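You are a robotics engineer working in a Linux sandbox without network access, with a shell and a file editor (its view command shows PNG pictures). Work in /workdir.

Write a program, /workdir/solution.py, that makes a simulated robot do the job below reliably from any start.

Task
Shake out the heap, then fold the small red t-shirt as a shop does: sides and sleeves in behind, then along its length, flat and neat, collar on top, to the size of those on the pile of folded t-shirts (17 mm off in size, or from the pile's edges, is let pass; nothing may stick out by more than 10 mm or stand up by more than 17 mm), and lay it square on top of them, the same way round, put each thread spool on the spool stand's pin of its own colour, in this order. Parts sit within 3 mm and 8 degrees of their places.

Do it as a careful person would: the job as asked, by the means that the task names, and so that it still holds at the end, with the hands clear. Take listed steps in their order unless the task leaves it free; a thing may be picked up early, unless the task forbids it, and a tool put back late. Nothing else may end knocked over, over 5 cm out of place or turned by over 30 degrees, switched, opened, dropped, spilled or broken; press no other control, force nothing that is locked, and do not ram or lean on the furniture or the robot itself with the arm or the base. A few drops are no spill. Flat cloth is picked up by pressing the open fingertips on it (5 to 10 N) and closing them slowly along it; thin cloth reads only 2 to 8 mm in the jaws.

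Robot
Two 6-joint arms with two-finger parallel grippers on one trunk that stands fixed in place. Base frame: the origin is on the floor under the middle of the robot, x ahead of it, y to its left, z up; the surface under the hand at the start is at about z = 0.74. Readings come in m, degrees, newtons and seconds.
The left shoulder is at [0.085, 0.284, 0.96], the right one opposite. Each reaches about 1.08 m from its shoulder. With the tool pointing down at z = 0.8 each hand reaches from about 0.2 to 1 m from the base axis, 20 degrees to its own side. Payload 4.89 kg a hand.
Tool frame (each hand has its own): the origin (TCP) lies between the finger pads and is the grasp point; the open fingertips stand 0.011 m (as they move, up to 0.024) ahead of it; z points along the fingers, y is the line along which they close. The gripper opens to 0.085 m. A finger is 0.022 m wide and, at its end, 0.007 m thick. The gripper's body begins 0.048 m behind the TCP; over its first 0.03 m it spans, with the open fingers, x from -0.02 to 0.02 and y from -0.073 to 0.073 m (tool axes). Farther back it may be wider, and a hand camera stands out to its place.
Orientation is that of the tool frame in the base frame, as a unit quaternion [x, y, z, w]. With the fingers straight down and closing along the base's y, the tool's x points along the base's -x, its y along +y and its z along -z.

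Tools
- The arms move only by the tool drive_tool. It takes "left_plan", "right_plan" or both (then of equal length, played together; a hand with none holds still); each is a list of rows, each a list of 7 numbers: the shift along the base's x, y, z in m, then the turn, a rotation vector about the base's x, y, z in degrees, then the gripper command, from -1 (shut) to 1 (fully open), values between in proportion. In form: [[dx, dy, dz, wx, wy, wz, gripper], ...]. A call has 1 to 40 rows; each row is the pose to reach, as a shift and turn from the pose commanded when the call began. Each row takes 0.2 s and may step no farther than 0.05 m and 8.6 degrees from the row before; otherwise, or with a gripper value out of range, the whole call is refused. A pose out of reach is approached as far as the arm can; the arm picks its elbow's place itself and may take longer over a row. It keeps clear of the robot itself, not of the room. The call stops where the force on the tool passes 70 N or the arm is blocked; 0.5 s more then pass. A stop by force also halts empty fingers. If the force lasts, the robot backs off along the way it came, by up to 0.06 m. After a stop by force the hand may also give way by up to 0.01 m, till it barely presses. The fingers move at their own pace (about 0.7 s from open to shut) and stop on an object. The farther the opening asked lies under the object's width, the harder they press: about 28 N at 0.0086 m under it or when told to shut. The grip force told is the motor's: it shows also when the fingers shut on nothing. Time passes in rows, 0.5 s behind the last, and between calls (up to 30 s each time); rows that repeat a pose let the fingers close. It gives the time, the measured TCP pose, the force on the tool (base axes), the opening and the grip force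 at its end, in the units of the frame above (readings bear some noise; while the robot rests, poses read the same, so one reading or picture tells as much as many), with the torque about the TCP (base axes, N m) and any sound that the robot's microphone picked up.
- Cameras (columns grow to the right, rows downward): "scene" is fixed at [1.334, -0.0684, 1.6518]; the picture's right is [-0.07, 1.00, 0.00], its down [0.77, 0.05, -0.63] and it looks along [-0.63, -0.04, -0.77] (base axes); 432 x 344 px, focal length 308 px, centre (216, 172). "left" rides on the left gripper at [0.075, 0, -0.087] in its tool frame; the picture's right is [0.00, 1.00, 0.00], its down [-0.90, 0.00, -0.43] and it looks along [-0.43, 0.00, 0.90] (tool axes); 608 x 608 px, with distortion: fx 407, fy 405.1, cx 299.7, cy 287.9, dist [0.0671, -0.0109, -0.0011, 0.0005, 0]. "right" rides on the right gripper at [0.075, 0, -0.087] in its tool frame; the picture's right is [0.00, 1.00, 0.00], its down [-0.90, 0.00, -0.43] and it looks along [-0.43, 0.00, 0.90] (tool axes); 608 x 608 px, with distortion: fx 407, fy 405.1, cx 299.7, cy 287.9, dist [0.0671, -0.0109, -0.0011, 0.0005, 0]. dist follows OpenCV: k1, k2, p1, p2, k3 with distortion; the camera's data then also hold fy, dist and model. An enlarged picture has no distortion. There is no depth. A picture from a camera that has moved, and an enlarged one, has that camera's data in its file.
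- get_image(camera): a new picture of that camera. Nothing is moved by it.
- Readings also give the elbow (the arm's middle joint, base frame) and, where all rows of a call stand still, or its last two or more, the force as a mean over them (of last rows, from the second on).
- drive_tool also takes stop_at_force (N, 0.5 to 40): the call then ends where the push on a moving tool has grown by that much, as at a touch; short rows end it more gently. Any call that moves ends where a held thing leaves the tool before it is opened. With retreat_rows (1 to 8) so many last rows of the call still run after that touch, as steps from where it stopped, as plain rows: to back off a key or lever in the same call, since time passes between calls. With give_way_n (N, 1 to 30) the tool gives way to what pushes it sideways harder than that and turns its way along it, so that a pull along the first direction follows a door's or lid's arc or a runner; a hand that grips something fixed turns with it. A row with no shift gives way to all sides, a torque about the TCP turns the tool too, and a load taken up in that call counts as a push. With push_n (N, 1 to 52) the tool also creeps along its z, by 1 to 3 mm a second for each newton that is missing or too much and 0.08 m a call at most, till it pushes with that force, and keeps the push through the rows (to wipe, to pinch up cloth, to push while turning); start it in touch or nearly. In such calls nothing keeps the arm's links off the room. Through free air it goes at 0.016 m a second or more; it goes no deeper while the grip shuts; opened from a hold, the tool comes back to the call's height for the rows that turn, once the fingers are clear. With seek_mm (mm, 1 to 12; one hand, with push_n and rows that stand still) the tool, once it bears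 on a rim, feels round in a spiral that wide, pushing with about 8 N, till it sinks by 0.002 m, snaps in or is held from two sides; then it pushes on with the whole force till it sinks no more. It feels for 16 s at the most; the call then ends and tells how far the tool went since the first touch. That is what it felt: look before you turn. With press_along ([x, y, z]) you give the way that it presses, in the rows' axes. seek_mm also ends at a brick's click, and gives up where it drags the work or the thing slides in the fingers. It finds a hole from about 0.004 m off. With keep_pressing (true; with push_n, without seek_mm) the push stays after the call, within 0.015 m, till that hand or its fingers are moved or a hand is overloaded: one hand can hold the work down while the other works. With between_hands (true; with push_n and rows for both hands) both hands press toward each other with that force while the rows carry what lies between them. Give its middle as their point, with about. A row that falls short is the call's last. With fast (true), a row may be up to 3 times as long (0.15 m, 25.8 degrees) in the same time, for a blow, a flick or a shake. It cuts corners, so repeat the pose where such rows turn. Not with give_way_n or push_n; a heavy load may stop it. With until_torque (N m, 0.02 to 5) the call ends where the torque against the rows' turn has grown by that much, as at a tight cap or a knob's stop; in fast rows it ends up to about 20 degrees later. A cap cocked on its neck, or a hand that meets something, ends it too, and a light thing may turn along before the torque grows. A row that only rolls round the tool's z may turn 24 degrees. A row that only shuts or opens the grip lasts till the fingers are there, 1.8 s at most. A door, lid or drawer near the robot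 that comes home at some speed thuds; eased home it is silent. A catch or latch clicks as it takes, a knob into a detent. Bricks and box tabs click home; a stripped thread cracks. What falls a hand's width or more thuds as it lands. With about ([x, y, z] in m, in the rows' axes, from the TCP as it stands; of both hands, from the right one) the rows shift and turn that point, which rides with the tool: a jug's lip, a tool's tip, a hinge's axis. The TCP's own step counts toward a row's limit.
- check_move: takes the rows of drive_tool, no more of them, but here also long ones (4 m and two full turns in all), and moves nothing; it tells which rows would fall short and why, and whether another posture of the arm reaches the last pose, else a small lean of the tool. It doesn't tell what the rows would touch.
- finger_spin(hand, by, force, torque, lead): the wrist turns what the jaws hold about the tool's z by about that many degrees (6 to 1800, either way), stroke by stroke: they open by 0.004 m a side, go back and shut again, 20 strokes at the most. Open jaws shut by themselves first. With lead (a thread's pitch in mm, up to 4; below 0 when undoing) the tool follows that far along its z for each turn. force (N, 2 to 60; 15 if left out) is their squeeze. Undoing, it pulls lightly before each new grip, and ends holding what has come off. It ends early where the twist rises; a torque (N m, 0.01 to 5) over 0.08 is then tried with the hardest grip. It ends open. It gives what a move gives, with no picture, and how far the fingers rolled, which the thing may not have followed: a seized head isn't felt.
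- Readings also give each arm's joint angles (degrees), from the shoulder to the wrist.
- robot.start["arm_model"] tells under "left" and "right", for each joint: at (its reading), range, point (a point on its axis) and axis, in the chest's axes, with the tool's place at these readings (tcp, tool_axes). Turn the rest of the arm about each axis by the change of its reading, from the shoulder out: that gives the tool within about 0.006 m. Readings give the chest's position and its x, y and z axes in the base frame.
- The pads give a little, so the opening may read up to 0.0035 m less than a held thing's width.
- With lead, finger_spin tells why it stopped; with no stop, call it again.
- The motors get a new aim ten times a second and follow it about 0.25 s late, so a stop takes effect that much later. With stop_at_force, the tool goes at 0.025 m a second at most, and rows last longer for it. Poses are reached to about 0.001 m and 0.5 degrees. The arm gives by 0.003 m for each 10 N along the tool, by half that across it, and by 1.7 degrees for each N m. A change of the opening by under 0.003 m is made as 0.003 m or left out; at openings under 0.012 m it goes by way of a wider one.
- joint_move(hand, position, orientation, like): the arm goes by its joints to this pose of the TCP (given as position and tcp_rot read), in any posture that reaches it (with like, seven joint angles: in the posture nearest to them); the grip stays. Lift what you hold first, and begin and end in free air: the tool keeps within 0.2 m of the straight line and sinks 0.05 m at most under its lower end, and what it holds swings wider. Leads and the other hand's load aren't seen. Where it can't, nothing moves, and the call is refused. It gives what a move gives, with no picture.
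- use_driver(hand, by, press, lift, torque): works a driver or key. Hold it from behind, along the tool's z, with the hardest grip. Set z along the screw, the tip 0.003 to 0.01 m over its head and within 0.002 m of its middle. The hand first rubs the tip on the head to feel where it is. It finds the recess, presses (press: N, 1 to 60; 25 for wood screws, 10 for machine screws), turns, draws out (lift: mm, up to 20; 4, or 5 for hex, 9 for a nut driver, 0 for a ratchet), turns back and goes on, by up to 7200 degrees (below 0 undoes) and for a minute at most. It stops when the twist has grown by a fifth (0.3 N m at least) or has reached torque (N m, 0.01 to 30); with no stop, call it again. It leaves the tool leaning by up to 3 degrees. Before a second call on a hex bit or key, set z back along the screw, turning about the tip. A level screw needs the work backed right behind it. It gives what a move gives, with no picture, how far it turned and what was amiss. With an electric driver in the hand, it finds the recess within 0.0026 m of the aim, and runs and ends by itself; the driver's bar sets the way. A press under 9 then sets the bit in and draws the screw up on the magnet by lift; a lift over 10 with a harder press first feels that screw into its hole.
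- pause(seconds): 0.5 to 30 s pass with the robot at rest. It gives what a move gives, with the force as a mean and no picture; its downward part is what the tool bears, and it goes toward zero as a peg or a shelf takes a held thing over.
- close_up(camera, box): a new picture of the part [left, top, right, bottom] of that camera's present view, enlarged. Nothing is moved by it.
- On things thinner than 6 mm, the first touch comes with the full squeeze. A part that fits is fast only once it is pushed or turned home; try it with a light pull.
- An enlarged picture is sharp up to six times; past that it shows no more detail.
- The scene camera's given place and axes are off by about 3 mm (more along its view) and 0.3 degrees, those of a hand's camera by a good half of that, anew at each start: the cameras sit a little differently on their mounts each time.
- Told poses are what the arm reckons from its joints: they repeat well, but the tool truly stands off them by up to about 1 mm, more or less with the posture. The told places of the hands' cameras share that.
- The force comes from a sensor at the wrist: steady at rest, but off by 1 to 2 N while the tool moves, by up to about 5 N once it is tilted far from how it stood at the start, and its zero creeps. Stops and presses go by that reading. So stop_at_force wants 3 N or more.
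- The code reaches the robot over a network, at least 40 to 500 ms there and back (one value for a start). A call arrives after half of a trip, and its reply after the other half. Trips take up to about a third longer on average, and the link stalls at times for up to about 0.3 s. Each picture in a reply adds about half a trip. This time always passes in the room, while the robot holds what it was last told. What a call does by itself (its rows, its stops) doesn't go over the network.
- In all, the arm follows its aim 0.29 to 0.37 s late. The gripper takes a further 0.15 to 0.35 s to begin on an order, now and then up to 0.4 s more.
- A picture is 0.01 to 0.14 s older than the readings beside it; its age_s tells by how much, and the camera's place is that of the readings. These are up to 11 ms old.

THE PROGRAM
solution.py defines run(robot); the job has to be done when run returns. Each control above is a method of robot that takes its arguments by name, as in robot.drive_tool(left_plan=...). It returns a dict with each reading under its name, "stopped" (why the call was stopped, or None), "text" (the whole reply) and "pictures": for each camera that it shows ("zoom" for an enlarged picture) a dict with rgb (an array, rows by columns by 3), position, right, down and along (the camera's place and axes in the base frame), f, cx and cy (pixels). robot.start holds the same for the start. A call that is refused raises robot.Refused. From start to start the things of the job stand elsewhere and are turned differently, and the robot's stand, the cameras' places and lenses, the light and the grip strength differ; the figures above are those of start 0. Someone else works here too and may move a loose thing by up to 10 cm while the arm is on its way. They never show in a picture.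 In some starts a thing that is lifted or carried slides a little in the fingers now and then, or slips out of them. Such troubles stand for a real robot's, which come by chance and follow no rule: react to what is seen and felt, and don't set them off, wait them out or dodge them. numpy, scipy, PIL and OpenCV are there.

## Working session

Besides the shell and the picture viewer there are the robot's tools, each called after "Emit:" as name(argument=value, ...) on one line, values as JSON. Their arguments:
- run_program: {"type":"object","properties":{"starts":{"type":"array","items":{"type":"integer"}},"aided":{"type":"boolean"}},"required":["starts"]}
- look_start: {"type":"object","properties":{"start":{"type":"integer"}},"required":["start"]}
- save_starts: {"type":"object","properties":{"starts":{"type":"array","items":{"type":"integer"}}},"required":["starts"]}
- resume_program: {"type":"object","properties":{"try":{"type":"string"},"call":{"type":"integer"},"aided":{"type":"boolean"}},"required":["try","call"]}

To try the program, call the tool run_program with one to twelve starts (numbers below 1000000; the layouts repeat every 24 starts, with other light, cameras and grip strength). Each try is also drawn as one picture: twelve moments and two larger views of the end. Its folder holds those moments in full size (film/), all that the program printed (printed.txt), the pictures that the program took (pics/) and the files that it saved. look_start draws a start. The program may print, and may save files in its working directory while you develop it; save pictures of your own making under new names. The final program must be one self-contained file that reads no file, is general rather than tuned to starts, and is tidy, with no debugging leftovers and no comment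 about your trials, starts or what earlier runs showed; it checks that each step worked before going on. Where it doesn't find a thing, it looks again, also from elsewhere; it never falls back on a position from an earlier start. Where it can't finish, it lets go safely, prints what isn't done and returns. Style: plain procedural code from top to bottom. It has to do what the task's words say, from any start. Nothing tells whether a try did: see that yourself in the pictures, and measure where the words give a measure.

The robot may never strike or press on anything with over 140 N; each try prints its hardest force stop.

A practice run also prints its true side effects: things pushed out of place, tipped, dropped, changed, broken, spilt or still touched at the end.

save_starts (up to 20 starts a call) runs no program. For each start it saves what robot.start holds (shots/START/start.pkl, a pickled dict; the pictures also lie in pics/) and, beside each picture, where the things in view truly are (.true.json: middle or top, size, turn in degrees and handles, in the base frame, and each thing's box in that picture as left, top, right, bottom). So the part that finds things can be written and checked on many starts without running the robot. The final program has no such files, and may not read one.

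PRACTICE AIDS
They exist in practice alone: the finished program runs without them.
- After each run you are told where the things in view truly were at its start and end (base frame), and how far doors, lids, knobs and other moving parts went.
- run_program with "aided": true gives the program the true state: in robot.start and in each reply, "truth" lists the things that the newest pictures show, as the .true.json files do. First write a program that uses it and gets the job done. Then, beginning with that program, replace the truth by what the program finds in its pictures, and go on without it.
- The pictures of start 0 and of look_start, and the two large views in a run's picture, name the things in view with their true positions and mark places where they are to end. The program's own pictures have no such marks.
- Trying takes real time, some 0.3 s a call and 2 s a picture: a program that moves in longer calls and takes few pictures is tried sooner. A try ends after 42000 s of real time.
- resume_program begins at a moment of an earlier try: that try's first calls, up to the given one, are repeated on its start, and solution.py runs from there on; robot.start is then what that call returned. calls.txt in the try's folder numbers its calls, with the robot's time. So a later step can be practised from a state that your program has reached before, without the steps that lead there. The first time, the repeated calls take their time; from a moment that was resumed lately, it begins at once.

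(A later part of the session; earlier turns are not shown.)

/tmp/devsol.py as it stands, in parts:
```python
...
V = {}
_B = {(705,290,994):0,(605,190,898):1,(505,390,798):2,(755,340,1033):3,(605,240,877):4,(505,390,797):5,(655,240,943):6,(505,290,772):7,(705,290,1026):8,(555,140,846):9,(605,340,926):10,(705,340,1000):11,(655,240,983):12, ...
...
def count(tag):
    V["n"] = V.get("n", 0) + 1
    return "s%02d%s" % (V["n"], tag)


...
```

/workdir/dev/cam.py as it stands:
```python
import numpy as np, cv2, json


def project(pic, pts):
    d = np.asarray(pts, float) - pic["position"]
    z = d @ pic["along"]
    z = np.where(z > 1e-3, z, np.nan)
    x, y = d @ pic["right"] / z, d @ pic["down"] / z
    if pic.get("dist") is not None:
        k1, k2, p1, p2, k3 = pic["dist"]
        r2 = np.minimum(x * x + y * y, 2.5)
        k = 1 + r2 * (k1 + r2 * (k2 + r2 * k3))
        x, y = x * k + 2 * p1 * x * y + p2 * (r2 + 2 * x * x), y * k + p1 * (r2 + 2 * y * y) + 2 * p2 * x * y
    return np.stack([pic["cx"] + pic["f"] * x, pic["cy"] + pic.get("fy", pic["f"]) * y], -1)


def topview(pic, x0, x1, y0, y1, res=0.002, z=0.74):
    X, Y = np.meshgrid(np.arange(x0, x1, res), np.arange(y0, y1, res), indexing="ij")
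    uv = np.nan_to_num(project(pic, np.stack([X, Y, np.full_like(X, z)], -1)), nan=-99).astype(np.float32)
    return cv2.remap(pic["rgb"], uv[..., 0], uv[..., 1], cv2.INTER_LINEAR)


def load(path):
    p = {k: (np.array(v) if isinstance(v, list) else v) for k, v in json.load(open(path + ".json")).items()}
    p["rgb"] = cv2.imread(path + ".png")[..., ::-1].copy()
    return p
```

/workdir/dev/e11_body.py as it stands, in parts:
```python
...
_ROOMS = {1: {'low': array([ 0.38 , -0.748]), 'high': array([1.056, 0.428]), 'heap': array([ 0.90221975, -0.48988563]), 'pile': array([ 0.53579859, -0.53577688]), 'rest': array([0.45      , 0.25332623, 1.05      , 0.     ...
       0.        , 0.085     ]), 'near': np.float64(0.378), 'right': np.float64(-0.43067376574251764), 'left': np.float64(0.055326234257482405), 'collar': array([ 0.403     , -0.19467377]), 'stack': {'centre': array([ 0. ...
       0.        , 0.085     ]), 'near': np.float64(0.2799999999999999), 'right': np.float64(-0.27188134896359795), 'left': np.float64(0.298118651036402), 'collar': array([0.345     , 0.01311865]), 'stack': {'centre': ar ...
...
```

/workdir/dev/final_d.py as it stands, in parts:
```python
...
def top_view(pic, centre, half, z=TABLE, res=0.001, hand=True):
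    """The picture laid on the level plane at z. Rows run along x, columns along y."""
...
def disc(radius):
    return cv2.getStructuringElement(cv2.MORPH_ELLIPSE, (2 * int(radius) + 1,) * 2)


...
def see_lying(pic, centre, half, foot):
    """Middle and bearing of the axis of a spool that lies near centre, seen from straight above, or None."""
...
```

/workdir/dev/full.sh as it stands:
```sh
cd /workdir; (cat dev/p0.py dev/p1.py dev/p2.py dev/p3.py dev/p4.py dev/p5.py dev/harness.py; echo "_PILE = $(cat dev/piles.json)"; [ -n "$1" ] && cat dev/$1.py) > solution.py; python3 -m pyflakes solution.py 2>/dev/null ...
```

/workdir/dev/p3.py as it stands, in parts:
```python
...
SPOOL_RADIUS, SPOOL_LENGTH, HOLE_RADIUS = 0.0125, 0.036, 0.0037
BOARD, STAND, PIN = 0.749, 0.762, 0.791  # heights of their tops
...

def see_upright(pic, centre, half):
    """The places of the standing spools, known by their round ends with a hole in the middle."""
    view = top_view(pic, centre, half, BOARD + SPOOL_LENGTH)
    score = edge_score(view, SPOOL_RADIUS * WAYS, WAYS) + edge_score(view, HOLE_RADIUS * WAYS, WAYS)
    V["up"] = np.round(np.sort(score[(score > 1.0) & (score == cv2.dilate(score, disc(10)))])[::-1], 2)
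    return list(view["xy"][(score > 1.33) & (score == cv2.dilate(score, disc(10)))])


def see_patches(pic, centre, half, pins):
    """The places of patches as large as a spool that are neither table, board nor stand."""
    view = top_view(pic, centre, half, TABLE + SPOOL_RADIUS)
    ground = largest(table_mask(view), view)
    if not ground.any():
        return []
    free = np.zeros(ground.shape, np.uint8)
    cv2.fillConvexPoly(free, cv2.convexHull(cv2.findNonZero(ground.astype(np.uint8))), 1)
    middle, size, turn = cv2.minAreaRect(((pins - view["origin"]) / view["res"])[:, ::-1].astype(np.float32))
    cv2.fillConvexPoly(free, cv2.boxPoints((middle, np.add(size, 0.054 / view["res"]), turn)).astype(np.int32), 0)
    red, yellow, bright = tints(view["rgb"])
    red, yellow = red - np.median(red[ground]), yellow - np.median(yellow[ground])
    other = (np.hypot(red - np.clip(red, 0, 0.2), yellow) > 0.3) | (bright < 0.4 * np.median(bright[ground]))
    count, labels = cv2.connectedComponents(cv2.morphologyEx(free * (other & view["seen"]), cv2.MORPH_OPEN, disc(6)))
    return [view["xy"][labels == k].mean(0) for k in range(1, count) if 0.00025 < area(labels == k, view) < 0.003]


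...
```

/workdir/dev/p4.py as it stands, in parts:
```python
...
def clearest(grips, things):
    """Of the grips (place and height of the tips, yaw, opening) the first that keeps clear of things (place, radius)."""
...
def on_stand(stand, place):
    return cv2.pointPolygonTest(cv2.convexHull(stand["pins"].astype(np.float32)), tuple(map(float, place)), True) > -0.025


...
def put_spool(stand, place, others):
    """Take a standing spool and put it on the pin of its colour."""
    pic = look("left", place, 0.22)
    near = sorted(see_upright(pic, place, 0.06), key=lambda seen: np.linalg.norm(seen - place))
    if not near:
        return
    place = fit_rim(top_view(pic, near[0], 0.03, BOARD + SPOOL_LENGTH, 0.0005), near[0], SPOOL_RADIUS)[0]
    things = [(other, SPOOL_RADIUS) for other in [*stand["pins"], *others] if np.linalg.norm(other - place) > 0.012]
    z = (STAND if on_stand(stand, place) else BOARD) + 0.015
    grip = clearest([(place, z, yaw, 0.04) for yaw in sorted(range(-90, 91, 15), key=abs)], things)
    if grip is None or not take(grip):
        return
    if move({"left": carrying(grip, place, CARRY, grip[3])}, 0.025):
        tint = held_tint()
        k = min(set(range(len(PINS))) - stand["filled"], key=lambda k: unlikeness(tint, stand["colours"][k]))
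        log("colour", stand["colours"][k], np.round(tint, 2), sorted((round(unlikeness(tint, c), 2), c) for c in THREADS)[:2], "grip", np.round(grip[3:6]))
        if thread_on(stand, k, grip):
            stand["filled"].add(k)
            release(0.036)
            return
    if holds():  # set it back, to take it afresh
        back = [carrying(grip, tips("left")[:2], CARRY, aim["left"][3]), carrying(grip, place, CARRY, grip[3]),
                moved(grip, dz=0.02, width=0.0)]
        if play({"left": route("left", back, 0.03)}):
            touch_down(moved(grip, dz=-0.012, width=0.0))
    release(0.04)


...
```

```bash
cd /workdir && cp dev/final_d.py solution.py; for d in runs/036_*; do echo $d drops $(grep -c ^DROP $d/log.txt) off $(grep -c "^TAKEN OFF" $d/log.txt) loops $(grep -c ^filled $d/log.txt) $(grep "^TAKE False" $d/log.txt | cut -d' ' -f3 | tr '\n' ' ' | cut -c1-80) "|" $(grep "^lying on stand" $d/log.txt | cut -d' ' -f4 | tr '\n' ' ' | cut -c1-80); done; grep -h "^DROP\|^TAKE\|^colour\|^lying\|^inserted\|^sought\|^filled\|^overview" runs/036_start23/log.txt | sed 's/np.float64//g; s/array//g' | cut -c1-200 | head -48
```

```text
runs/036_start12 drops 6 off 2 loops 17 | 0.5 0.5 0.5 0.5 0.5 0.5 0.71 0.5 0.5 0.5 0.72 0.5 0.5 0.5
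runs/036_start13 drops 5 off 3 loops 19 0.7489 | 0.5 0.69 0.5 0.73 0.5 0.68 0.5 0.5 0.5 0.5 0.5
runs/036_start16 drops 5 off 3 loops 16 | 0.71 0.71 0.66
runs/036_start2 drops 3 off 0 loops 15 |
runs/036_start20 drops 5 off 1 loops 15 0.77 | 0.67 0.69
runs/036_start23 drops 4 off 0 loops 45 | 0.5 0.71 0.5 0.5 0.5 0.5 0.5 0.5 0.5 0.5 0.5 0.5 0.5 0.5 0.5 0.5 0.5 0.5 0.5 0.5
runs/036_start3 drops 4 off 1 loops 13 | 0.71
runs/036_start5 drops 6 off 1 loops 20 | 0.73 0.5 0.78 0.5 0.5 0.66 0.5 0.5 0.5 0.71 0.5 0.5 0.5 0.5 0.5 0.5 0.5
runs/036_start8 drops 3 off 0 loops 13 0.7493 | 0.5 0.5 0.5 0.5 0.5
runs/036_start9 drops 7 off 1 loops 18 | 0.5 0.5 0.5 0.5 0.5 0.5 0.5 0.5 0.73 0.5 0.5 0.5 0.5
overview 0.91 [1.81 1.77 1.73 1.73 1.72 1.71 1.6 ]
filled set() upright [[0.342, 0.384], [0.346, 0.446], [0.362, 0.31], [0.413, 0.359], [0.423, 0.446], [0.432, 0.263], [0.501, 0.451]] patches []
TAKE True 0.7656 0.025 [0. 0. 0.]
colour purple [ 0.55 -0.53] [((0.09), 'purple'), ((0.77), 'black')] grip [0. 0. 0.]
DROP purple 1.31 [0.649 0.445 0.831]
overview 0.91 [1.79 1.75 1.7  1.7  1.69 1.56 1.02]
filled set() upright [[0.342, 0.384], [0.346, 0.446], [0.362, 0.31], [0.413, 0.359], [0.423, 0.447], [0.432, 0.263]] patches []
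lying on stand 0.5 None
TAKE True 0.7656 0.025 [0. 0. 0.]
colour yellow [0.37 1.55] [((0.08), 'yellow'), ((0.64), 'orange')] grip [0. 0. 0.]
DROP yellow 1.1 [0.595 0.336 0.834]
overview 0.81 [1.79 1.73 1.71 1.69 1.68 1.03]
filled set() upright [[0.342, 0.384], [0.346, 0.446], [0.362, 0.31], [0.413, 0.359], [0.432, 0.263]] patches []
lying on stand 0.71 (([0.57716281, 0.36981924]), 108)
TAKE True 0.7694 0.025 [-72.   0.   0.]
lying again 0.78 (([0.525     , 0.09569632]), 54) [0.52       0.08869632] 54.237608439488106
TAKE True 0.753 0.025 [ 54. -29. -40.]
TAKE True 0.7656 0.025 [0. 0. 0.]
colour yellow [0.28 1.49] [((0.01), 'yellow'), ((0.68), 'orange')] grip [0. 0. 0.]
inserted to 0.7864
overview 0.88 [1.78 1.76 1.72 1.71 1.68 1.59]
filled {0} upright [[0.342, 0.384], [0.346, 0.446], [0.362, 0.31], [0.413, 0.359], [0.432, 0.263]] patches []
lying on stand 0.5 None
TAKE True 0.7656 0.025 [0. 0. 0.]
colour black [0.18 0.11] [((0.11), 'black'), ((0.6), 'purple')] grip [0. 0. 0.]
DROP black 0.49 [0.549 0.348 0.833]
overview 0.88 [1.79 1.75 1.71 1.61]
filled {0} upright [[0.342, 0.384], [0.362, 0.31], [0.432, 0.263]] patches [[0.313, 0.458]]
lying on stand 0.5 None
TAKE True 0.7656 0.025 [0. 0. 0.]
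overview 0.88 [1.81 1.73 1.73 1.58 1.  ]
filled {0} upright [[0.342, 0.384], [0.362, 0.31], [0.437, 0.21]] patches [[0.313, 0.457]]
lying on stand 0.5 None
TAKE True 0.7656 0.025 [0. 0. 0.]
colour orange [0.73 0.99] [((0.02), 'orange'), ((0.52), 'yellow')] grip [0. 0. 0.]
DROP orange 0.73 [0.561 0.342 0.834]
overview 0.81 [1.8  1.73 1.39]
filled set() upright [[0.342, 0.384], [0.362, 0.31], [0.576, 0.344]] patches [[0.313, 0.458]]
lying on stand 0.5 None
overview 0.81 [1.8  1.73 1.39]
filled set() upright [[0.342, 0.384], [0.362, 0.31], [0.575, 0.344]] patches [[0.313, 0.458]]
lying on stand 0.5 None
overview 0.81 [1.8  1.71 1.38]
filled set() upright [[0.342, 0.384], [0.362, 0.31], [0.575, 0.344]] patches [[0.313, 0.457]]
lying on stand 0.5 None
overview 0.81 [1.81 1.73 1.37]
filled set() upright [[0.342, 0.384], [0.362, 0.31], [0.575, 0.344]] patches [[0.312, 0.457]]
lying on stand 0.5 None
```

```bash
cd /workdir && sh dev/full.sh && cp solution.py /tmp/devsol.py && cp dev/final_d.py solution.py && ls runs/036_start23/pics | tail -5 && cat > dev/t40.py <<'E'
import sys,glob,json,time; sys.path[:0]=['/tmp','/workdir/dev']; sys.dont_write_bytecode=True
import numpy as np, cv2, devsol as S
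from cam import load
def pics(run,z): return [f[:-5] for f in sorted(glob.glob('runs/%s/pics/*_left.json'%run)) if 'true' not in f and abs(json.load(open(f))['position'][2]-z)<0.008]
p=load(pics('036_start23',1.18)[-1]); q=load(pics('036_start23',0.96)[-1])
t=time.time(); print(S.see_lying(p,(0.40,0.46),0.05,S.TABLE),S.V['lying'],time.time()-t)
t=time.time(); print(S.see_lying(p,(0.44,0.33),0.3,S.TABLE),S.V['lying'],time.time()-t)
cv2.imwrite('view/blk.png',np.hstack([S.top_view(p,(0.46,0.39),0.2,0.755,0.0007)['rgb'][:570,:570],cv2.resize(q['rgb'],(570,570))])[...,::-1])
for run in ('036_start5','036_start9','036_start12','036_start13','036_start3','034_start124','034_start128','034_start147'):
    p=load(pics(run,1.18)[-1]); c=p['position'][:2]
    print(run,S.see_lying(p,c,0.3,S.TABLE),S.V['lying'])
E
python3 dev/t40.py
```

```text
390_left.png
392_left.json
392_left.png
394_left.json
394_left.png
(array([0.379, 0.46 ]), 165) 0.72 0.8190464973449707
(array([0.379, 0.46 ]), 165) 0.72 3.198918342590332
036_start5 None 0.5
036_start9 None 0.5
036_start12 (array([0.7214, 0.2407]), 42) 0.53
036_start13 (array([0.7878, 0.3348]), 63) 0.52
036_start3 (array([0.887 , 0.2801]), 93) 0.53
034_start124 (array([0.7343, 0.2913]), 108) 0.52
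034_start128 None 0.5
034_start147 (array([0.8878, 0.3887]), 129) 0.53
```

View /workdir/view/blk.png

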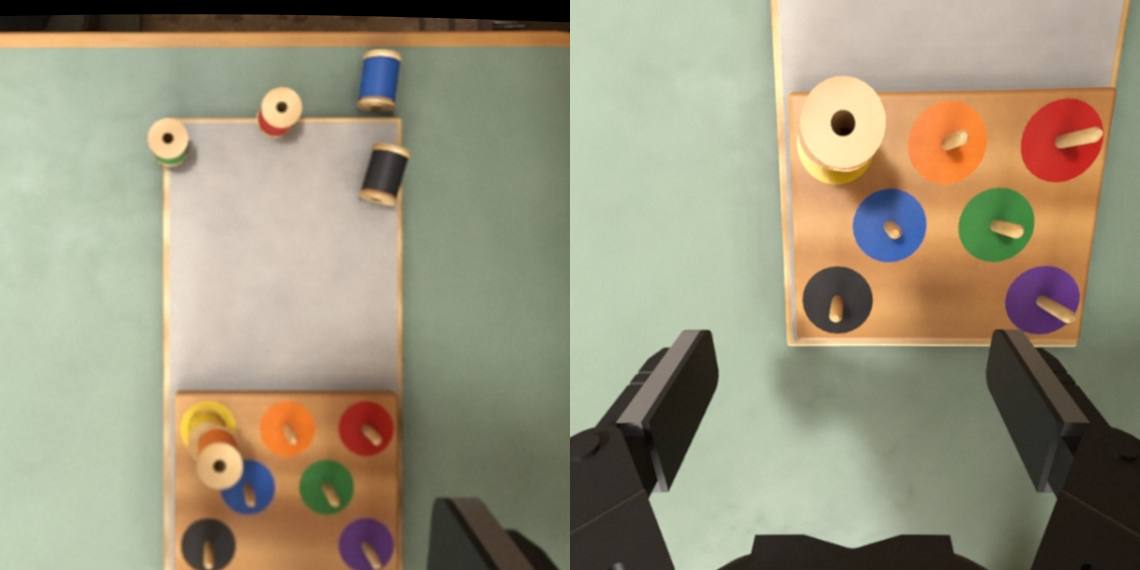

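```bash
cd /workdir && cp /tmp/devsol.py /tmp/oldsol.py && python3 - <<'E'
def edit(path,pairs):
    s=open(path).read()
    for a,b in pairs:
        assert s.count(a)==1,a
        s=s.replace(a,b)
    open(path,'w').write(s)
edit('dev/p3.py',[
('''    other = (np.hypot(red - np.clip(red, 0, 0.2), yellow) > 0.3) | (bright < 0.4 * np.median(bright[ground]))
''','''    dark = bright < 0.58 * cv2.morphologyEx(bright, cv2.MORPH_CLOSE, disc(18))
    other = dark | (np.hypot(red - np.clip(red, 0, 0.2), yellow) > 0.3)
'''),
("def see_upright(pic, centre, half):","def see_upright(pic, centre, half, foot=BOARD):"),
("    view = top_view(pic, centre, half, BOARD + SPOOL_LENGTH)\n","    view = top_view(pic, centre, half, foot + SPOOL_LENGTH)\n")])
edit('dev/p4.py',[
('''    near = sorted(see_upright(pic, place, 0.06), key=lambda seen: np.linalg.norm(seen - place))
''','''    stacked = on_stand(stand, place) and see_upright(pic, place, 0.06, STAND + SPOOL_LENGTH)  # slipped onto another
    foot = STAND + SPOOL_LENGTH if stacked else STAND if on_stand(stand, place) else BOARD
    near = sorted(see_upright(pic, place, 0.06, foot), key=lambda seen: np.linalg.norm(seen - place))
'''),
("top_view(pic, near[0], 0.03, BOARD + SPOOL_LENGTH, 0.0005)","top_view(pic, near[0], 0.03, foot + SPOOL_LENGTH, 0.0005)"),
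('''    z = (STAND if on_stand(stand, place) else BOARD) + 0.015
    grip = clearest([(place, z, yaw, 0.04)''','''    grip = clearest([(place, foot + 0.015, yaw, 0.04)''')])
E
sh dev/full.sh && cp solution.py /tmp/devsol.py && cp dev/final_d.py solution.py && cat > dev/t41.py <<'E'
import sys,glob,json,time; sys.path[:0]=['/tmp','/workdir/dev']; sys.dont_write_bytecode=True
import numpy as np, cv2, devsol as S, oldsol as O
from cam import load
from multiprocessing import Pool
cv2.setNumThreads(1)
B={v:k for k,v in S._B.items()}
def pics(run,z): return [f[:-5] for f in sorted(glob.glob('runs/%s/pics/*_left.json'%run)) if 'true' not in f and '000_' not in f and abs(json.load(open(f))['position'][2]-z)<0.005]
def target(p,z):
    a=p['along']*np.cos(np.radians(13))-p['down']*np.sin(np.radians(13)); return (p['position']+a*(z-p['position'][2])/a[2])[:2]
def one(f):
    n=int(f.split('start')[1].split('/')[0])%24; pins=S.PINS+np.array(B[n][:2])/1000+[0.092,0]
    p=load(f); c=target(p,0.74); up=S.see_upright(p,c,0.34)
    a,b=([x for x in M.see_patches(p,c,0.34,pins) if all(np.linalg.norm(x-u)>0.025 for u in up)] for M in (O,S))
    out=[]
    for tag,x,y in (('lost',a,b),('new',b,a)):
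        for q in x:
            if all(np.linalg.norm(q-r)>0.012 for r in y): out.append((tag,f[5:-5].replace('_start',' ').replace('/pics/',' '),S.top_view(p,q,0.045,0.752,0.0008)['rgb'][:112,:112,::-1].copy()))
    return len(a),out
def two(f):
    p=load(f); c=target(p,0.74); r=[]
    for foot in (S.BOARD,S.STAND,S.STAND+S.SPOOL_LENGTH):
        S.see_upright(p,c,0.06,foot); r.append(max(S.V['up'],default=0))
    n=int(f.split('start')[1].split('/')[0])%24
    return f,S.on_stand({'pins':S.PINS+np.array(B[n][:2])/1000+[0.092,0]},c),r
if __name__=='__main__':
    fs=[f for f in pics('03[456]*',1.18) if not ('036_start23' in f and int(f[-8:-5])>110)][::2]
    with Pool(4) as P:
        R=P.map(one,fs); T=P.map(two,pics('03[56]*',0.96))
    d=[x for _,o in R for x in o]; print(len(fs),'pics',sum(n for n,_ in R),'patches; lost',sum(x[0]=='lost' for x in d),'new',sum(x[0]=='new' for x in d))
    ims=[]
    for tag,f,im in d[:72]: cv2.putText(im,tag,(2,12),0,0.4,(0,255,255),1); cv2.putText(im,f,(2,106),0,0.35,(0,255,255),1); ims.append(im)
    while len(ims)%12: ims.append(np.zeros((112,112,3),np.uint8))
    cv2.imwrite('view/pd.png',np.vstack([np.hstack(ims[i:i+12]) for i in range(0,len(ims),12)]))
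    print('stacked>1.1:',sorted({(f.split('/')[1],float(round(r[2],1))) for f,o,r in T if r[2]>1.1}))
    print('on stand, seen at board level but not at stand level:',[(f,r) for f,o,r in T if o and r[0]>1.33>r[1]][:5])
E
time python3 dev/t41.py
```

```text
247 pics 265 patches; lost 11 new 19
stacked>1.1: [('035_start10', 1.100000023841858), ('035_start10', 1.2000000476837158), ('035_start10', 1.2999999523162842), ('035_start10', 1.399999976158142), ('035_start10', 1.5), ('035_start13', 1.100000023841858), ('035_start13', 1.2000000476837158), ('035_start13', 1.2999999523162842), ('035_start13', 1.399999976158142), ('035_start13', 1.600000023841858), ('035_start16', 1.100000023841858), ('035_start16', 1.2000000476837158), ('035_start16', 1.399999976158142), ('035_start16', 1.600000023841858), ('035_start2', 1.100000023841858), ('035_start2', 1.2000000476837158), ('035_start2', 1.2999999523162842), ('035_start2', 1.5), ('035_start2', 1.600000023841858), ('035_start20', 1.100000023841858), ('035_start20', 1.2000000476837158), ('035_start20', 1.2999999523162842), ('035_start20', 1.600000023841858), ('035_start3', 1.100000023841858), ('035_start3', 1.2000000476837158), ('035_start3', 1.2999999523162842), ('035_start3', 1.399999976158142), ('035_start3', 1.5), ('035_start3', 1.600000023841858), ('035_start5', 1.100000023841858), ('035_start5', 1.2000000476837158), ('035_start5', 1.2999999523162842), ('035_start5', 1.399999976158142), ('035_start5', 1.5), ('035_start9', 1.2000000476837158), ('035_start9', 1.2999999523162842), ('035_start9', 1.399999976158142), ('036_start12', 1.100000023841858), ('036_start12', 1.2000000476837158), ('036_start12', 1.2999999523162842), ('036_start12', 1.5), ('036_start12', 1.600000023841858), ('036_start13', 1.100000023841858), ('036_start13',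 1.2000000476837158), ('036_start13', 1.2999999523162842), ('036_start13', 1.399999976158142), ('036_start13', 1.600000023841858), ('036_start16', 1.100000023841858), ('036_start16', 1.2000000476837158), ('036_start16', 1.2999999523162842), ('036_start16', 1.399999976158142), ('036_start16', 1.5), ('036_start2', 1.100000023841858), ('036_start2', 1.2000000476837158), ('036_start2', 1.2999999523162842), ('036_start2', 1.5), ('036_start20', 1.100000023841858), ('036_start20', 1.2000000476837158), ('036_start20', 1.2999999523162842), ('036_start20', 1.399999976158142), ('036_start20', 1.600000023841858), ('036_start23', 1.2000000476837158), ('036_start23', 1.2999999523162842), ('036_start23', 1.399999976158142), ('036_start23', 1.5), ('036_start23', 1.600000023841858), ('036_start23', 1.7000000476837158), ('036_start3', 1.100000023841858), ('036_start3', 1.2000000476837158), ('036_start3', 1.2999999523162842), ('036_start3', 1.399999976158142), ('036_start3', 1.5), ('036_start3', 1.600000023841858), ('036_start5', 1.100000023841858), ('036_start5', 1.2000000476837158), ('036_start5', 1.2999999523162842), ('036_start5', 1.399999976158142), ('036_start5', 1.5), ('036_start8', 1.100000023841858), ('036_start8', 1.2000000476837158), ('036_start8', 1.2999999523162842), ('036_start8', 1.5), ('036_start9', 1.100000023841858), ('036_start9', 1.2000000476837158), ('036_start9', 1.2999999523162842), ('036_start9', 1.399999976158142)]
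on stand, seen at board level but not at stand level: []
real	1m36.643s
user	2m50.919s
sys	0m15.687s
```

View /workdir/view/pd.png

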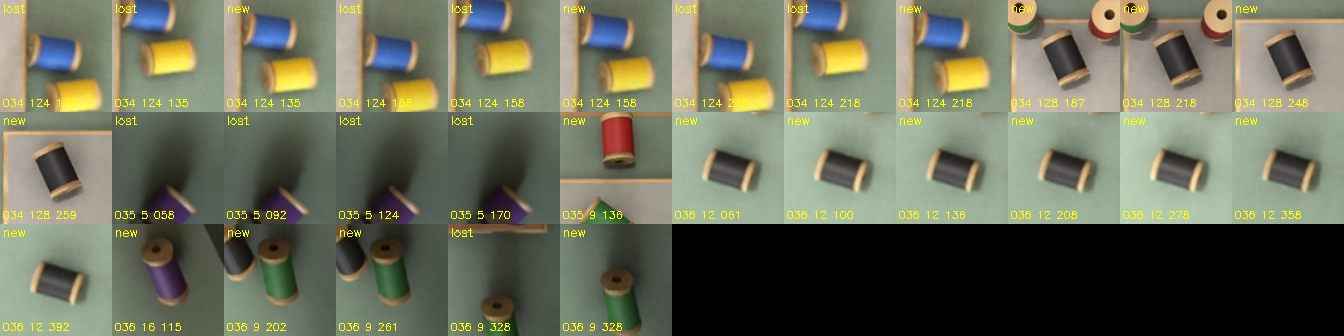

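```bash
cd /workdir && md5sum solution.py dev/final_d.py && wc -l dev/p?.py && cat dev/p4.py
```

```text
50e7eb5ad374c472f75781fbd3993d75  solution.py
50e7eb5ad374c472f75781fbd3993d75  dev/final_d.py
  274 dev/p0.py
  192 dev/p1.py
  598 dev/p2.py
  128 dev/p3.py
  258 dev/p4.py
   37 dev/p5.py
 1487 total


# ---------------------------------------------------------------- putting the spools on their pins

CARRY = 0.83  # height of the fingertips at which a held spool clears the others
LOOKS = [(0, 0), (0, -0.2), (0.2, 0), (0, 0.15), (-0.08, 0), (0.25, -0.25), (0, -0.4)]  # from the spools' corner


def touch_down(p):
    """Lower the left hand gently to a pose. Tells whether it got there without meeting anything."""
    return move({"left": p}, stop_at_force=4)


def holds(size=2 * SPOOL_RADIUS):
    return size - 0.005 < reading["left_width"] < size + 0.003


def release(opening):
    p = moved(aim["left"], width=opening)
    play({"left": [p] + line(p, moved(p, dz=0.07), 0.025)})


def take(p, size=2 * SPOOL_RADIUS):
    """Lower the open fingers to a pose and shut them on a spool. Where that fails they open and rise again."""
    play({"left": route("left", [moved(p, dz=0.075), moved(p, dz=0.035)])})
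    free = touch_down(p)
    log("TAKE", free, round(tips("left")[2], 4), size, np.round(p[3:6]))
    if not free and tips("left")[2] < BOARD + 0.002:  # the tips have only met the board
        free = move({"left": moved(aim["left"], dz=0.002)})
    if free:
        play({"left": [moved(aim["left"], width=0.0)]})
        if holds(size):
            return True
    release(p[6])
    return False


def clearest(grips, things):
    """Of the grips (place and height of the tips, yaw, opening) the first that keeps clear of things (place, radius)."""
    def clearance(p):
        place = (p[:3] + fingers(p) * tip_length(0.0))[:2]
        marks = [place + side * (p[6] / 2 + 0.005) * along(p[3] + 90) + edge * along(p[3])
                 for side in (-1, 1) for edge in (-0.007, 0, 0.007)]
        return min([0.012] + [np.linalg.norm(mark - at) - radius for mark in marks for at, radius in things])

    poses = [moved(tips_at(place, z, yaw, -lean * along(yaw)), width=opening)
             for lean in sorted(range(-30, 41, 5), key=abs) for place, z, yaw, opening in grips]
    return max((p for p in poses if reachable("left", p)), key=lambda p: round(clearance(p), 4), default=None)


def carrying(grip, xy, z, yaw):
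    """The pose that has the tips at xy, z and holds a thing as level as it was in the pose grip."""
    return tips_at(xy, z, yaw, (grip[4:6] @ along(grip[3])) * along(yaw))


def on_stand(stand, place):
    return cv2.pointPolygonTest(cv2.convexHull(stand["pins"].astype(np.float32)), tuple(map(float, place)), True) > -0.025


def find_stand(room):
    """The stand's pins and their colours. The left camera is calibrated on it."""
    for offset in LOOKS:
        centre = room["spools"] + offset
        pics = [look("left", centre, 0.44)]
        pins = see_pins(pics[0], centre, 0.28)
        if pins is None:
            continue
        middle = lambda places: None if places is None else places.mean(0)
        pics += calibrate("left", pins.mean(0), 0.22, lambda pic: middle(see_pins(pic, pins.mean(0), 0.2)))
        seen = []
        for pic in pics:
            places = see_pins(pic, pins.mean(0), 0.2)
            if places is not None:
                view = top_view(pic, places.mean(0), 0.11, STAND)
                seen.append([tint_of(sample(view, (place + 0.014 * WAYS)[None])) for place in places])
        deepest = [max(looks, key=lambda tint: np.linalg.norm(tint - THREADS["black"])) for looks in zip(*seen)]
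        order = linear_sum_assignment([[unlikeness(tint, colour, 0.4) for colour in THREADS] for tint in deepest])[1]
        log("discs", [(list(THREADS)[k], np.round(t, 2).tolist()) for k, t in zip(order, deepest)], camera_shift)
        return {"pins": pins, "colours": [list(THREADS)[k] for k in order], "filled": set(), "missed": set()}
    raise Stuck("the spool stand is not to be seen")


def look_over_spools(room, stand, offset):
    """Bring the stand's record up to date, and list the loose spools that stand and those that may lie."""
    centre = room["spools"] + offset
    pic = look("left", centre, 0.44)
    pins = see_pins(pic, centre, 0.28)
    upright = see_upright(pic, centre, 0.34)
    log("overview", V["stand"], V["up"])
    if pins is not None:
        stand["pins"] = pins
    patches = [place for place in see_patches(pic, centre, 0.34, stand["pins"])
               if all(np.linalg.norm(place - other) > 0.025 for other in upright)]
    eye = pic["position"]
    for k in list(stand["filled"]):
        top = eye[:2] + (stand["pins"][k] - eye[:2]) * (1 + (STAND - BOARD) / (eye[2] - STAND - SPOOL_LENGTH))
        others = [place for place in upright if np.linalg.norm(place - top) > 0.006]
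        if pins is not None and not any(offset) and len(others) == len(upright):
            stand["filled"].remove(k)
        upright = others
    return upright, patches


def fetch_lying(stand, place, axis, others, spot, across, by_sides):
    """Lay a lying spool at the spot, with its axis across. Tells whether it was brought there."""
    foot = STAND if on_stand(stand, place) else TABLE
    things = [(other, 0.017) for other in others]
    for k, pin in enumerate(stand["pins"]):
        things.append((pin, 0.028 if foot == TABLE else SPOOL_RADIUS if k in stand["filled"] else HOLE_RADIUS))
    grips = [(place, foot + 0.01, wrap(axis + 90, 180), SPOOL_LENGTH + 0.013)]
    grips += [(place + shift * along(axis), foot + 0.006, wrap(axis, 180), 2 * SPOOL_RADIUS + 0.013)
              for shift in ((0, 0.008, -0.008, 0.016, -0.016) if foot == STAND else (0,))]
    grip = clearest(grips[by_sides:], things)
    if grip is None:
        return False
    by_ends = grip[3] == grips[0][2]
    size = SPOOL_LENGTH if by_ends else 2 * SPOOL_RADIUS
    if not take(grip, size):
        return False
    down = carrying(grip, spot, TABLE + 0.001, across - 90 * by_ends)
    brought = play({"left": route("left", [moved(aim["left"], dz=0.065), moved(down, dz=0.08), moved(down, dz=0.03)], 0.03)})
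    if brought:
        touch_down(down)
    release(grip[6])
    return brought


def stand_up(room, stand, place, axis, others, by_sides):
    """Bring a lying spool to the free lane and tip it upright there. Tells where it stands, or None."""
    spot = np.array([max(room["near"] + 0.15, 0.52), room["left"] - 0.15])
    across = bearing(spot - base["left"][:2]) + 90
    if not fetch_lying(stand, place, axis, others, spot, across, by_sides):
        return None
    found = see_lying(look("left", spot, 0.24, aim["left"][3]), spot, 0.05, TABLE)
    log("lying again", V["lying"], found, spot, across)
    if found is None or abs(wrap(found[1] - across, 180)) > 25:
        return None
    place, yaw = found[0], across + wrap(found[1] - across, 180)
    ahead = along(yaw)
    grip, down = tips_at(place - 0.006 * ahead, TABLE + 0.0025, yaw, -50 * ahead), tips_at(place, TABLE + 0.001, yaw, 40 * ahead)
    if not take(moved(grip, width=0.05)):
        return None
    if play({"left": route("left", [moved(grip, dz=0.04), moved(down, dz=0.045), moved(down, dz=0.018)], 0.02)}):
        touch_down(down)
    release(0.05)
    return place


def thread_on(stand, k, grip):
    """Lower the held spool over a pin; one that was missed before is felt for. Tells whether it went on."""
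    for _ in range(3):
        above = moved(viewing("left", stand["pins"][k], 0.22), width=0.0)
        pins = see_pins(picture("left"), stand["pins"][k], 0.2) if move({"left": above}, 0.03) and holds() else None
        if pins is None:
            return False
        shift, stand["pins"] = np.linalg.norm(pins[k] - stand["pins"][k]), pins
        if shift < 0.015:
            break
    at = lambda z: carrying(grip, stand["pins"][k], z, 0.0)
    if not play({"left": route("left", [at(CARRY), at(PIN + 0.03)], 0.03)}):
        return False
    touch_down(at(STAND + 0.01))
    log("inserted to", round(tips("left")[2], 4))
    if tips("left")[2] > PIN + 0.004 and holds() and k in stand["missed"]:
        play({"left": [aim["left"]] * 2}, push_n=5, seek_mm=4)
        log("sought to", np.round(tips("left") - [*pins[k], 0], 4))
    if tips("left")[2] > PIN + 0.004:
        stand["missed"].add(k)
        return False
    return True


def put_spool(stand, place, others):
    """Take a standing spool and put it on the pin of its colour."""
    pic = look("left", place, 0.22)
    stacked = on_stand(stand, place) and see_upright(pic, place, 0.06, STAND + SPOOL_LENGTH)  # slipped onto another
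    foot = STAND + SPOOL_LENGTH if stacked else STAND if on_stand(stand, place) else BOARD
    near = sorted(see_upright(pic, place, 0.06, foot), key=lambda seen: np.linalg.norm(seen - place))
    if not near:
        return
    place = fit_rim(top_view(pic, near[0], 0.03, foot + SPOOL_LENGTH, 0.0005), near[0], SPOOL_RADIUS)[0]
    things = [(other, SPOOL_RADIUS) for other in [*stand["pins"], *others] if np.linalg.norm(other - place) > 0.012]
    grip = clearest([(place, foot + 0.015, yaw, 0.04) for yaw in sorted(range(-90, 91, 15), key=abs)], things)
    if grip is None or not take(grip):
        return
    if move({"left": carrying(grip, place, CARRY, grip[3])}, 0.025):
        tint = held_tint()
        k = min(set(range(len(PINS))) - stand["filled"], key=lambda k: unlikeness(tint, stand["colours"][k]))
        log("colour", stand["colours"][k], np.round(tint, 2), sorted((round(unlikeness(tint, c), 2), c) for c in THREADS)[:2], "grip", np.round(grip[3:6]))
        if thread_on(stand, k, grip):
            stand["filled"].add(k)
            release(0.036)
            return
    if holds():  # set it back, to take it afresh
        back = [carrying(grip, tips("left")[:2], CARRY, aim["left"][3]), carrying(grip, place, CARRY, grip[3]),
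                moved(grip, dz=0.02, width=0.0)]
        if play({"left": route("left", back, 0.03)}):
            touch_down(moved(grip, dz=-0.012, width=0.0))
    release(0.04)


def take_off_pin(stand, k, others):
    """Lift a spool off its pin by its top and stand it on the board, away from the others. Tells where."""
    places = stand["pins"].mean(0) + [(x, y) for x in (-0.11, -0.16, -0.21) for y in (-0.04, 0.04)]
    place = max(places, key=lambda place: min(np.linalg.norm(place - other) for other in others))
    if take(moved(tips_at(stand["pins"][k], STAND + 0.026), width=0.036)):
        stand["filled"].remove(k)
        way = [tips_at(stand["pins"][k], CARRY + 0.01), tips_at(place, CARRY + 0.01), tips_at(place, BOARD + 0.04)]
        if play({"left": route("left", way, 0.02)}):
            touch_down(tips_at(place, TABLE + 0.025))
        release(0.04)
    return place


def find_on_stand(stand, others, offset):
    """Middle and axis of a spool that lies between the pins, or None. The spools that hem it in are taken off."""
    middle = stand["pins"].mean(0)
    found = see_lying(look("left", middle + 0.2 * np.array(offset), 0.3), middle, 0.11, STAND)
    if found is None:
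        return None
    others, between = others + [found[0]], on_stand(stand, found[0])
    for k in sorted(stand["filled"]):
        if between and np.linalg.norm(stand["pins"][k] - found[0]) < 0.05:
            others.append(take_off_pin(stand, k, others))
            log("TAKEN OFF", stand["colours"][k])
    return see_lying(look("left", found[0], 0.24), found[0], 0.05, STAND if between else TABLE)


def put_spools(room):
    room["spools"] = np.array([room["near"] + 0.16, room["left"] + 0.09])
    stand, misses, blanks = find_stand(room), 0, []
    for attempt in range(45):
        offset, found = LOOKS[misses % len(LOOKS)], None
        upright, patches = look_over_spools(room, stand, offset)
        patches = [place for place in patches if all(np.linalg.norm(place - blank) > 0.015 for blank in blanks)]
        log("filled", stand["filled"], "upright", np.round(upright, 3).tolist(), "patches", np.round(patches, 3).tolist())
        if len(stand["filled"]) == len(PINS):
            return
        if len(stand["filled"]) + len(upright + patches) < len(PINS):  # one that has slipped may lie between the pins
            found = find_on_stand(stand, upright + patches, offset)
            log("lying on stand", V["lying"], found)
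        if upright and not found:
            put_spool(stand, min(upright, key=lambda place: np.linalg.norm(place - stand["pins"].mean(0))), upright + patches)
            misses = 0
        elif patches and not found:
            blanks.append(patches.pop(attempt % len(patches)))
            found = see_lying(look("left", blanks[-1], 0.24), blanks[-1], 0.05, TABLE)
            log("lying", V["lying"], found)
        else:
            misses += 1
        if found:
            misses, blanks = 0, [blank for blank in blanks if np.linalg.norm(blank - found[0]) > 0.04]
            others = [place for place in upright + patches if np.linalg.norm(place - found[0]) > 0.02]
            place = stand_up(room, stand, *found, others, attempt % 3 == 2)
            if place is not None:
                put_spool(stand, place, others)
    missing = [colour for k, colour in enumerate(stand["colours"]) if k not in stand["filled"]]
    raise Stuck("these spools are not on their pins: " + ", ".join(missing))
```

```bash
cd /workdir && cat dev/p3.py; cat dev/t41.py
```

```text
# ---------------------------------------------------------------- finding the spools and their pins

SPOOL_RADIUS, SPOOL_LENGTH, HOLE_RADIUS = 0.0125, 0.036, 0.0037
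BOARD, STAND, PIN = 0.749, 0.762, 0.791  # heights of their tops
DISC_RADIUS = 0.019  # of the coloured disc round each pin
PINS = np.array([(-40, -54), (-40, 0), (-40, 54), (0, -27), (0, 27), (40, -54), (40, 54)]) / 1000
THREADS = {"red": (1.1, 0.15), "orange": (0.65, 0.85), "yellow": (0.22, 1.1), "green": (-0.45, 0.57),
           "blue": (-0.3, -0.4), "purple": (0.45, -0.55), "black": (0.08, 0.08)}  # redness and yellowness
WAYS = along(np.arange(0, 360, 5)).T


def sample(view, points):
    """The colours of a top view at these points."""
    cells = ((points - view["origin"]) / view["res"]).astype(np.float32)
    return cv2.remap(view["rgb"], cells[..., 1], cells[..., 0], cv2.INTER_LINEAR).astype(np.float32)


def tint_of(colours):
    r, g, b = np.median(colours.reshape(-1, 3), 0) + 6
    return np.log([r / g, g / b])


def unlikeness(tint, colour, palest=0.85):
    """How far a tint is from a thread's colour, which shade may deepen and glare may pale down to this share."""
    grey = np.array(THREADS["black"])
    full = np.array(THREADS[colour]) - grey
    share = np.clip((tint - grey) @ full / max(full @ full, 1e-6), palest, 1.6)
    return np.linalg.norm(tint - grey - share * full)


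def edge_score(view, points, normals):
    """For each place, how well the edges round it match an outline of points with normals (1 at best)."""
    if "slope" not in view:
        image = np.log(cv2.GaussianBlur(view["rgb"].astype(np.float32), (0, 0), 0.8) + 12)
        gx, gy = (cv2.Sobel(image, cv2.CV_32F, *order) / 8 for order in ((0, 1), (1, 0)))
        view["slope"] = ((gx + 1j * gy) ** 2).sum(-1) / ((gx ** 2 + gy ** 2).sum(-1) + 0.0012) * view["seen"]
    size = int(np.abs(points).max() / view["res"]) + 3
    cells = np.stack(np.mgrid[-size:size + 1, -size:size + 1], -1)
    weights = np.exp(-((cells[:, :, None] - points / view["res"]) ** 2).sum(-1) / 1.3)
    kernel = weights @ (normals @ [1, 1j]) ** 2 / weights.sum()
    return sum(cv2.filter2D(part(view["slope"]).astype(np.float32), -1, part(kernel).astype(np.float32))
               for part in (np.real, np.imag))


def fit_rim(view, centre, radius):
    """The exact middle of a round edge near centre, and the share of the edge that agrees with it."""
    for span in (0.004, 0.002):
        radii = radius + np.linspace(-span, span, 33)
        profile = cv2.GaussianBlur(sample(view, centre + WAYS[:, None] * radii[None, :, None]), (5, 1), 0)
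        step = np.linalg.norm(profile[:, 4:] - profile[:, :-4], axis=-1)
        weight = np.maximum(step - 0.7 * step.max(1, keepdims=True), 0) + 1e-9
        found = (weight * radii[2:-2]).sum(1) / weight.sum(1)
        terms, good = np.c_[WAYS, np.ones(len(WAYS))], np.ones(len(WAYS), bool)
        for slack in (0.002, 0.001, 0.0006, 0.0005):
            fit = np.linalg.lstsq(terms[good], found[good], rcond=None)[0]
            good = np.abs(terms @ fit - found) < slack
        centre = centre + fit[:2]
    return centre, good.mean()


def see_pins(pic, centre, half):
    """The places of the stand's seven pins, or None."""
    view = top_view(pic, centre, half, STAND)
    score, best, pins = edge_score(view, DISC_RADIUS * WAYS, WAYS), 0.3, None
    for turn in range(0, 360, 2):
        pattern = PINS @ np.array([along(turn), along(turn + 90)])
        total = sum(np.roll(score, -np.round(pin / view["res"]).astype(int), (0, 1)) for pin in pattern) / len(PINS)
        if total.max() > best:
            best, pins = total.max(), pattern + view["xy"].reshape(-1, 2)[total.argmax()]
    V["stand"] = round(float(best), 2)
    if pins is None:
        return None
    view = top_view(pic, pins.mean(0), 0.11, STAND, 0.0005)
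    fits = [fit_rim(view, pin, DISC_RADIUS) for pin in pins]
    V["q"] = [round(f[1], 2) for f in fits]
    return np.array([place if share > 0.6 else pin for pin, (place, share) in zip(pins, fits)])


def see_upright(pic, centre, half, foot=BOARD):
    """The places of the standing spools, known by their round ends with a hole in the middle."""
    view = top_view(pic, centre, half, foot + SPOOL_LENGTH)
    score = edge_score(view, SPOOL_RADIUS * WAYS, WAYS) + edge_score(view, HOLE_RADIUS * WAYS, WAYS)
    V["up"] = np.round(np.sort(score[(score > 1.0) & (score == cv2.dilate(score, disc(10)))])[::-1], 2)
    return list(view["xy"][(score > 1.33) & (score == cv2.dilate(score, disc(10)))])


def see_patches(pic, centre, half, pins):
    """The places of patches as large as a spool that are neither table, board nor stand."""
    view = top_view(pic, centre, half, TABLE + SPOOL_RADIUS)
    ground = largest(table_mask(view), view)
    if not ground.any():
        return []
    free = np.zeros(ground.shape, np.uint8)
    cv2.fillConvexPoly(free, cv2.convexHull(cv2.findNonZero(ground.astype(np.uint8))), 1)
    middle, size, turn = cv2.minAreaRect(((pins - view["origin"]) / view["res"])[:, ::-1].astype(np.float32))
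    cv2.fillConvexPoly(free, cv2.boxPoints((middle, np.add(size, 0.054 / view["res"]), turn)).astype(np.int32), 0)
    red, yellow, bright = tints(view["rgb"])
    red, yellow = red - np.median(red[ground]), yellow - np.median(yellow[ground])
    dark = bright < 0.58 * cv2.morphologyEx(bright, cv2.MORPH_CLOSE, disc(18))
    other = dark | (np.hypot(red - np.clip(red, 0, 0.2), yellow) > 0.3)
    count, labels = cv2.connectedComponents(cv2.morphologyEx(free * (other & view["seen"]), cv2.MORPH_OPEN, disc(6)))
    return [view["xy"][labels == k].mean(0) for k in range(1, count) if 0.00025 < area(labels == k, view) < 0.003]


def see_lying(pic, centre, half, foot):
    """Middle and bearing of the axis of a spool that lies near centre, seen from straight above, or None."""
    view = top_view(pic, centre, half, foot + SPOOL_RADIUS)
    marks = [(a, b, 0, 1) for a in np.linspace(-0.017, 0.017, 24) for b in (-SPOOL_RADIUS, SPOOL_RADIUS)]
    marks += [(a, b, 1, 0) for a in (-0.0183, -0.015, 0.015, 0.0183) for b in np.linspace(-0.01, 0.01, 12)]
    marks, best, found = np.array(marks), 0.5, None
    for turn in range(0, 180, 3):
        axes = np.array([along(turn), along(turn + 90)])
        score = edge_score(view, marks[:, :2] @ axes, marks[:, 2:] @ axes)
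        if score.max() > best:
            best, found = score.max(), (view["xy"].reshape(-1, 2)[score.argmax()], turn)
    V["lying"] = round(float(best), 2)
    return found


def held_tint():
    """The tint of the thread between the left hand's fingers."""
    pic, ahead = picture("left"), along(aim["left"][3])
    points = [(*(b * left_of(ahead) - 0.0115 * ahead), z)
              for b in np.linspace(-0.004, 0.004, 7) for z in np.linspace(-0.006, 0.006, 7)]
    pixels = project(pic, tips("left") + points).astype(int)
    return tint_of(pic["rgb"][pixels[:, 1], pixels[:, 0]])
import sys,glob,json,time; sys.path[:0]=['/tmp','/workdir/dev']; sys.dont_write_bytecode=True
import numpy as np, cv2, devsol as S, oldsol as O
from cam import load
from multiprocessing import Pool
cv2.setNumThreads(1)
B={v:k for k,v in S._B.items()}
def pics(run,z): return [f[:-5] for f in sorted(glob.glob('runs/%s/pics/*_left.json'%run)) if 'true' not in f and '000_' not in f and abs(json.load(open(f))['position'][2]-z)<0.005]
def target(p,z):
    a=p['along']*np.cos(np.radians(13))-p['down']*np.sin(np.radians(13)); return (p['position']+a*(z-p['position'][2])/a[2])[:2]
def one(f):
    n=int(f.split('start')[1].split('/')[0])%24; pins=S.PINS+np.array(B[n][:2])/1000+[0.092,0]
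    p=load(f); c=target(p,0.74); up=S.see_upright(p,c,0.34)
    a,b=([x for x in M.see_patches(p,c,0.34,pins) if all(np.linalg.norm(x-u)>0.025 for u in up)] for M in (O,S))
    out=[]
    for tag,x,y in (('lost',a,b),('new',b,a)):
        for q in x:
            if all(np.linalg.norm(q-r)>0.012 for r in y): out.append((tag,f[5:-5].replace('_start',' ').replace('/pics/',' '),S.top_view(p,q,0.045,0.752,0.0008)['rgb'][:112,:112,::-1].copy()))
    return len(a),out
def two(f):
    p=load(f); c=target(p,0.74); r=[]
    for foot in (S.BOARD,S.STAND,S.STAND+S.SPOOL_LENGTH):
        S.see_upright(p,c,0.06,foot); r.append(max(S.V['up'],default=0))
    n=int(f.split('start')[1].split('/')[0])%24
    return f,S.on_stand({'pins':S.PINS+np.array(B[n][:2])/1000+[0.092,0]},c),r
if __name__=='__main__':
    fs=[f for f in pics('03[456]*',1.18) if not ('036_start23' in f and int(f[-8:-5])>110)][::2]
    with Pool(4) as P:
        R=P.map(one,fs); T=P.map(two,pics('03[56]*',0.96))
    d=[x for _,o in R for x in o]; print(len(fs),'pics',sum(n for n,_ in R),'patches; lost',sum(x[0]=='lost' for x in d),'new',sum(x[0]=='new' for x in d))
    ims=[]
    for tag,f,im in d[:72]: cv2.putText(im,tag,(2,12),0,0.4,(0,255,255),1); cv2.putText(im,f,(2,106),0,0.35,(0,255,255),1); ims.append(im)
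    while len(ims)%12: ims.append(np.zeros((112,112,3),np.uint8))
    cv2.imwrite('view/pd.png',np.vstack([np.hstack(ims[i:i+12]) for i in range(0,len(ims),12)]))
    print('stacked>1.1:',sorted({(f.split('/')[1],float(round(r[2],1))) for f,o,r in T if r[2]>1.1}))
    print('on stand, seen at board level but not at stand level:',[(f,r) for f,o,r in T if o and r[0]>1.33>r[1]][:5])
```

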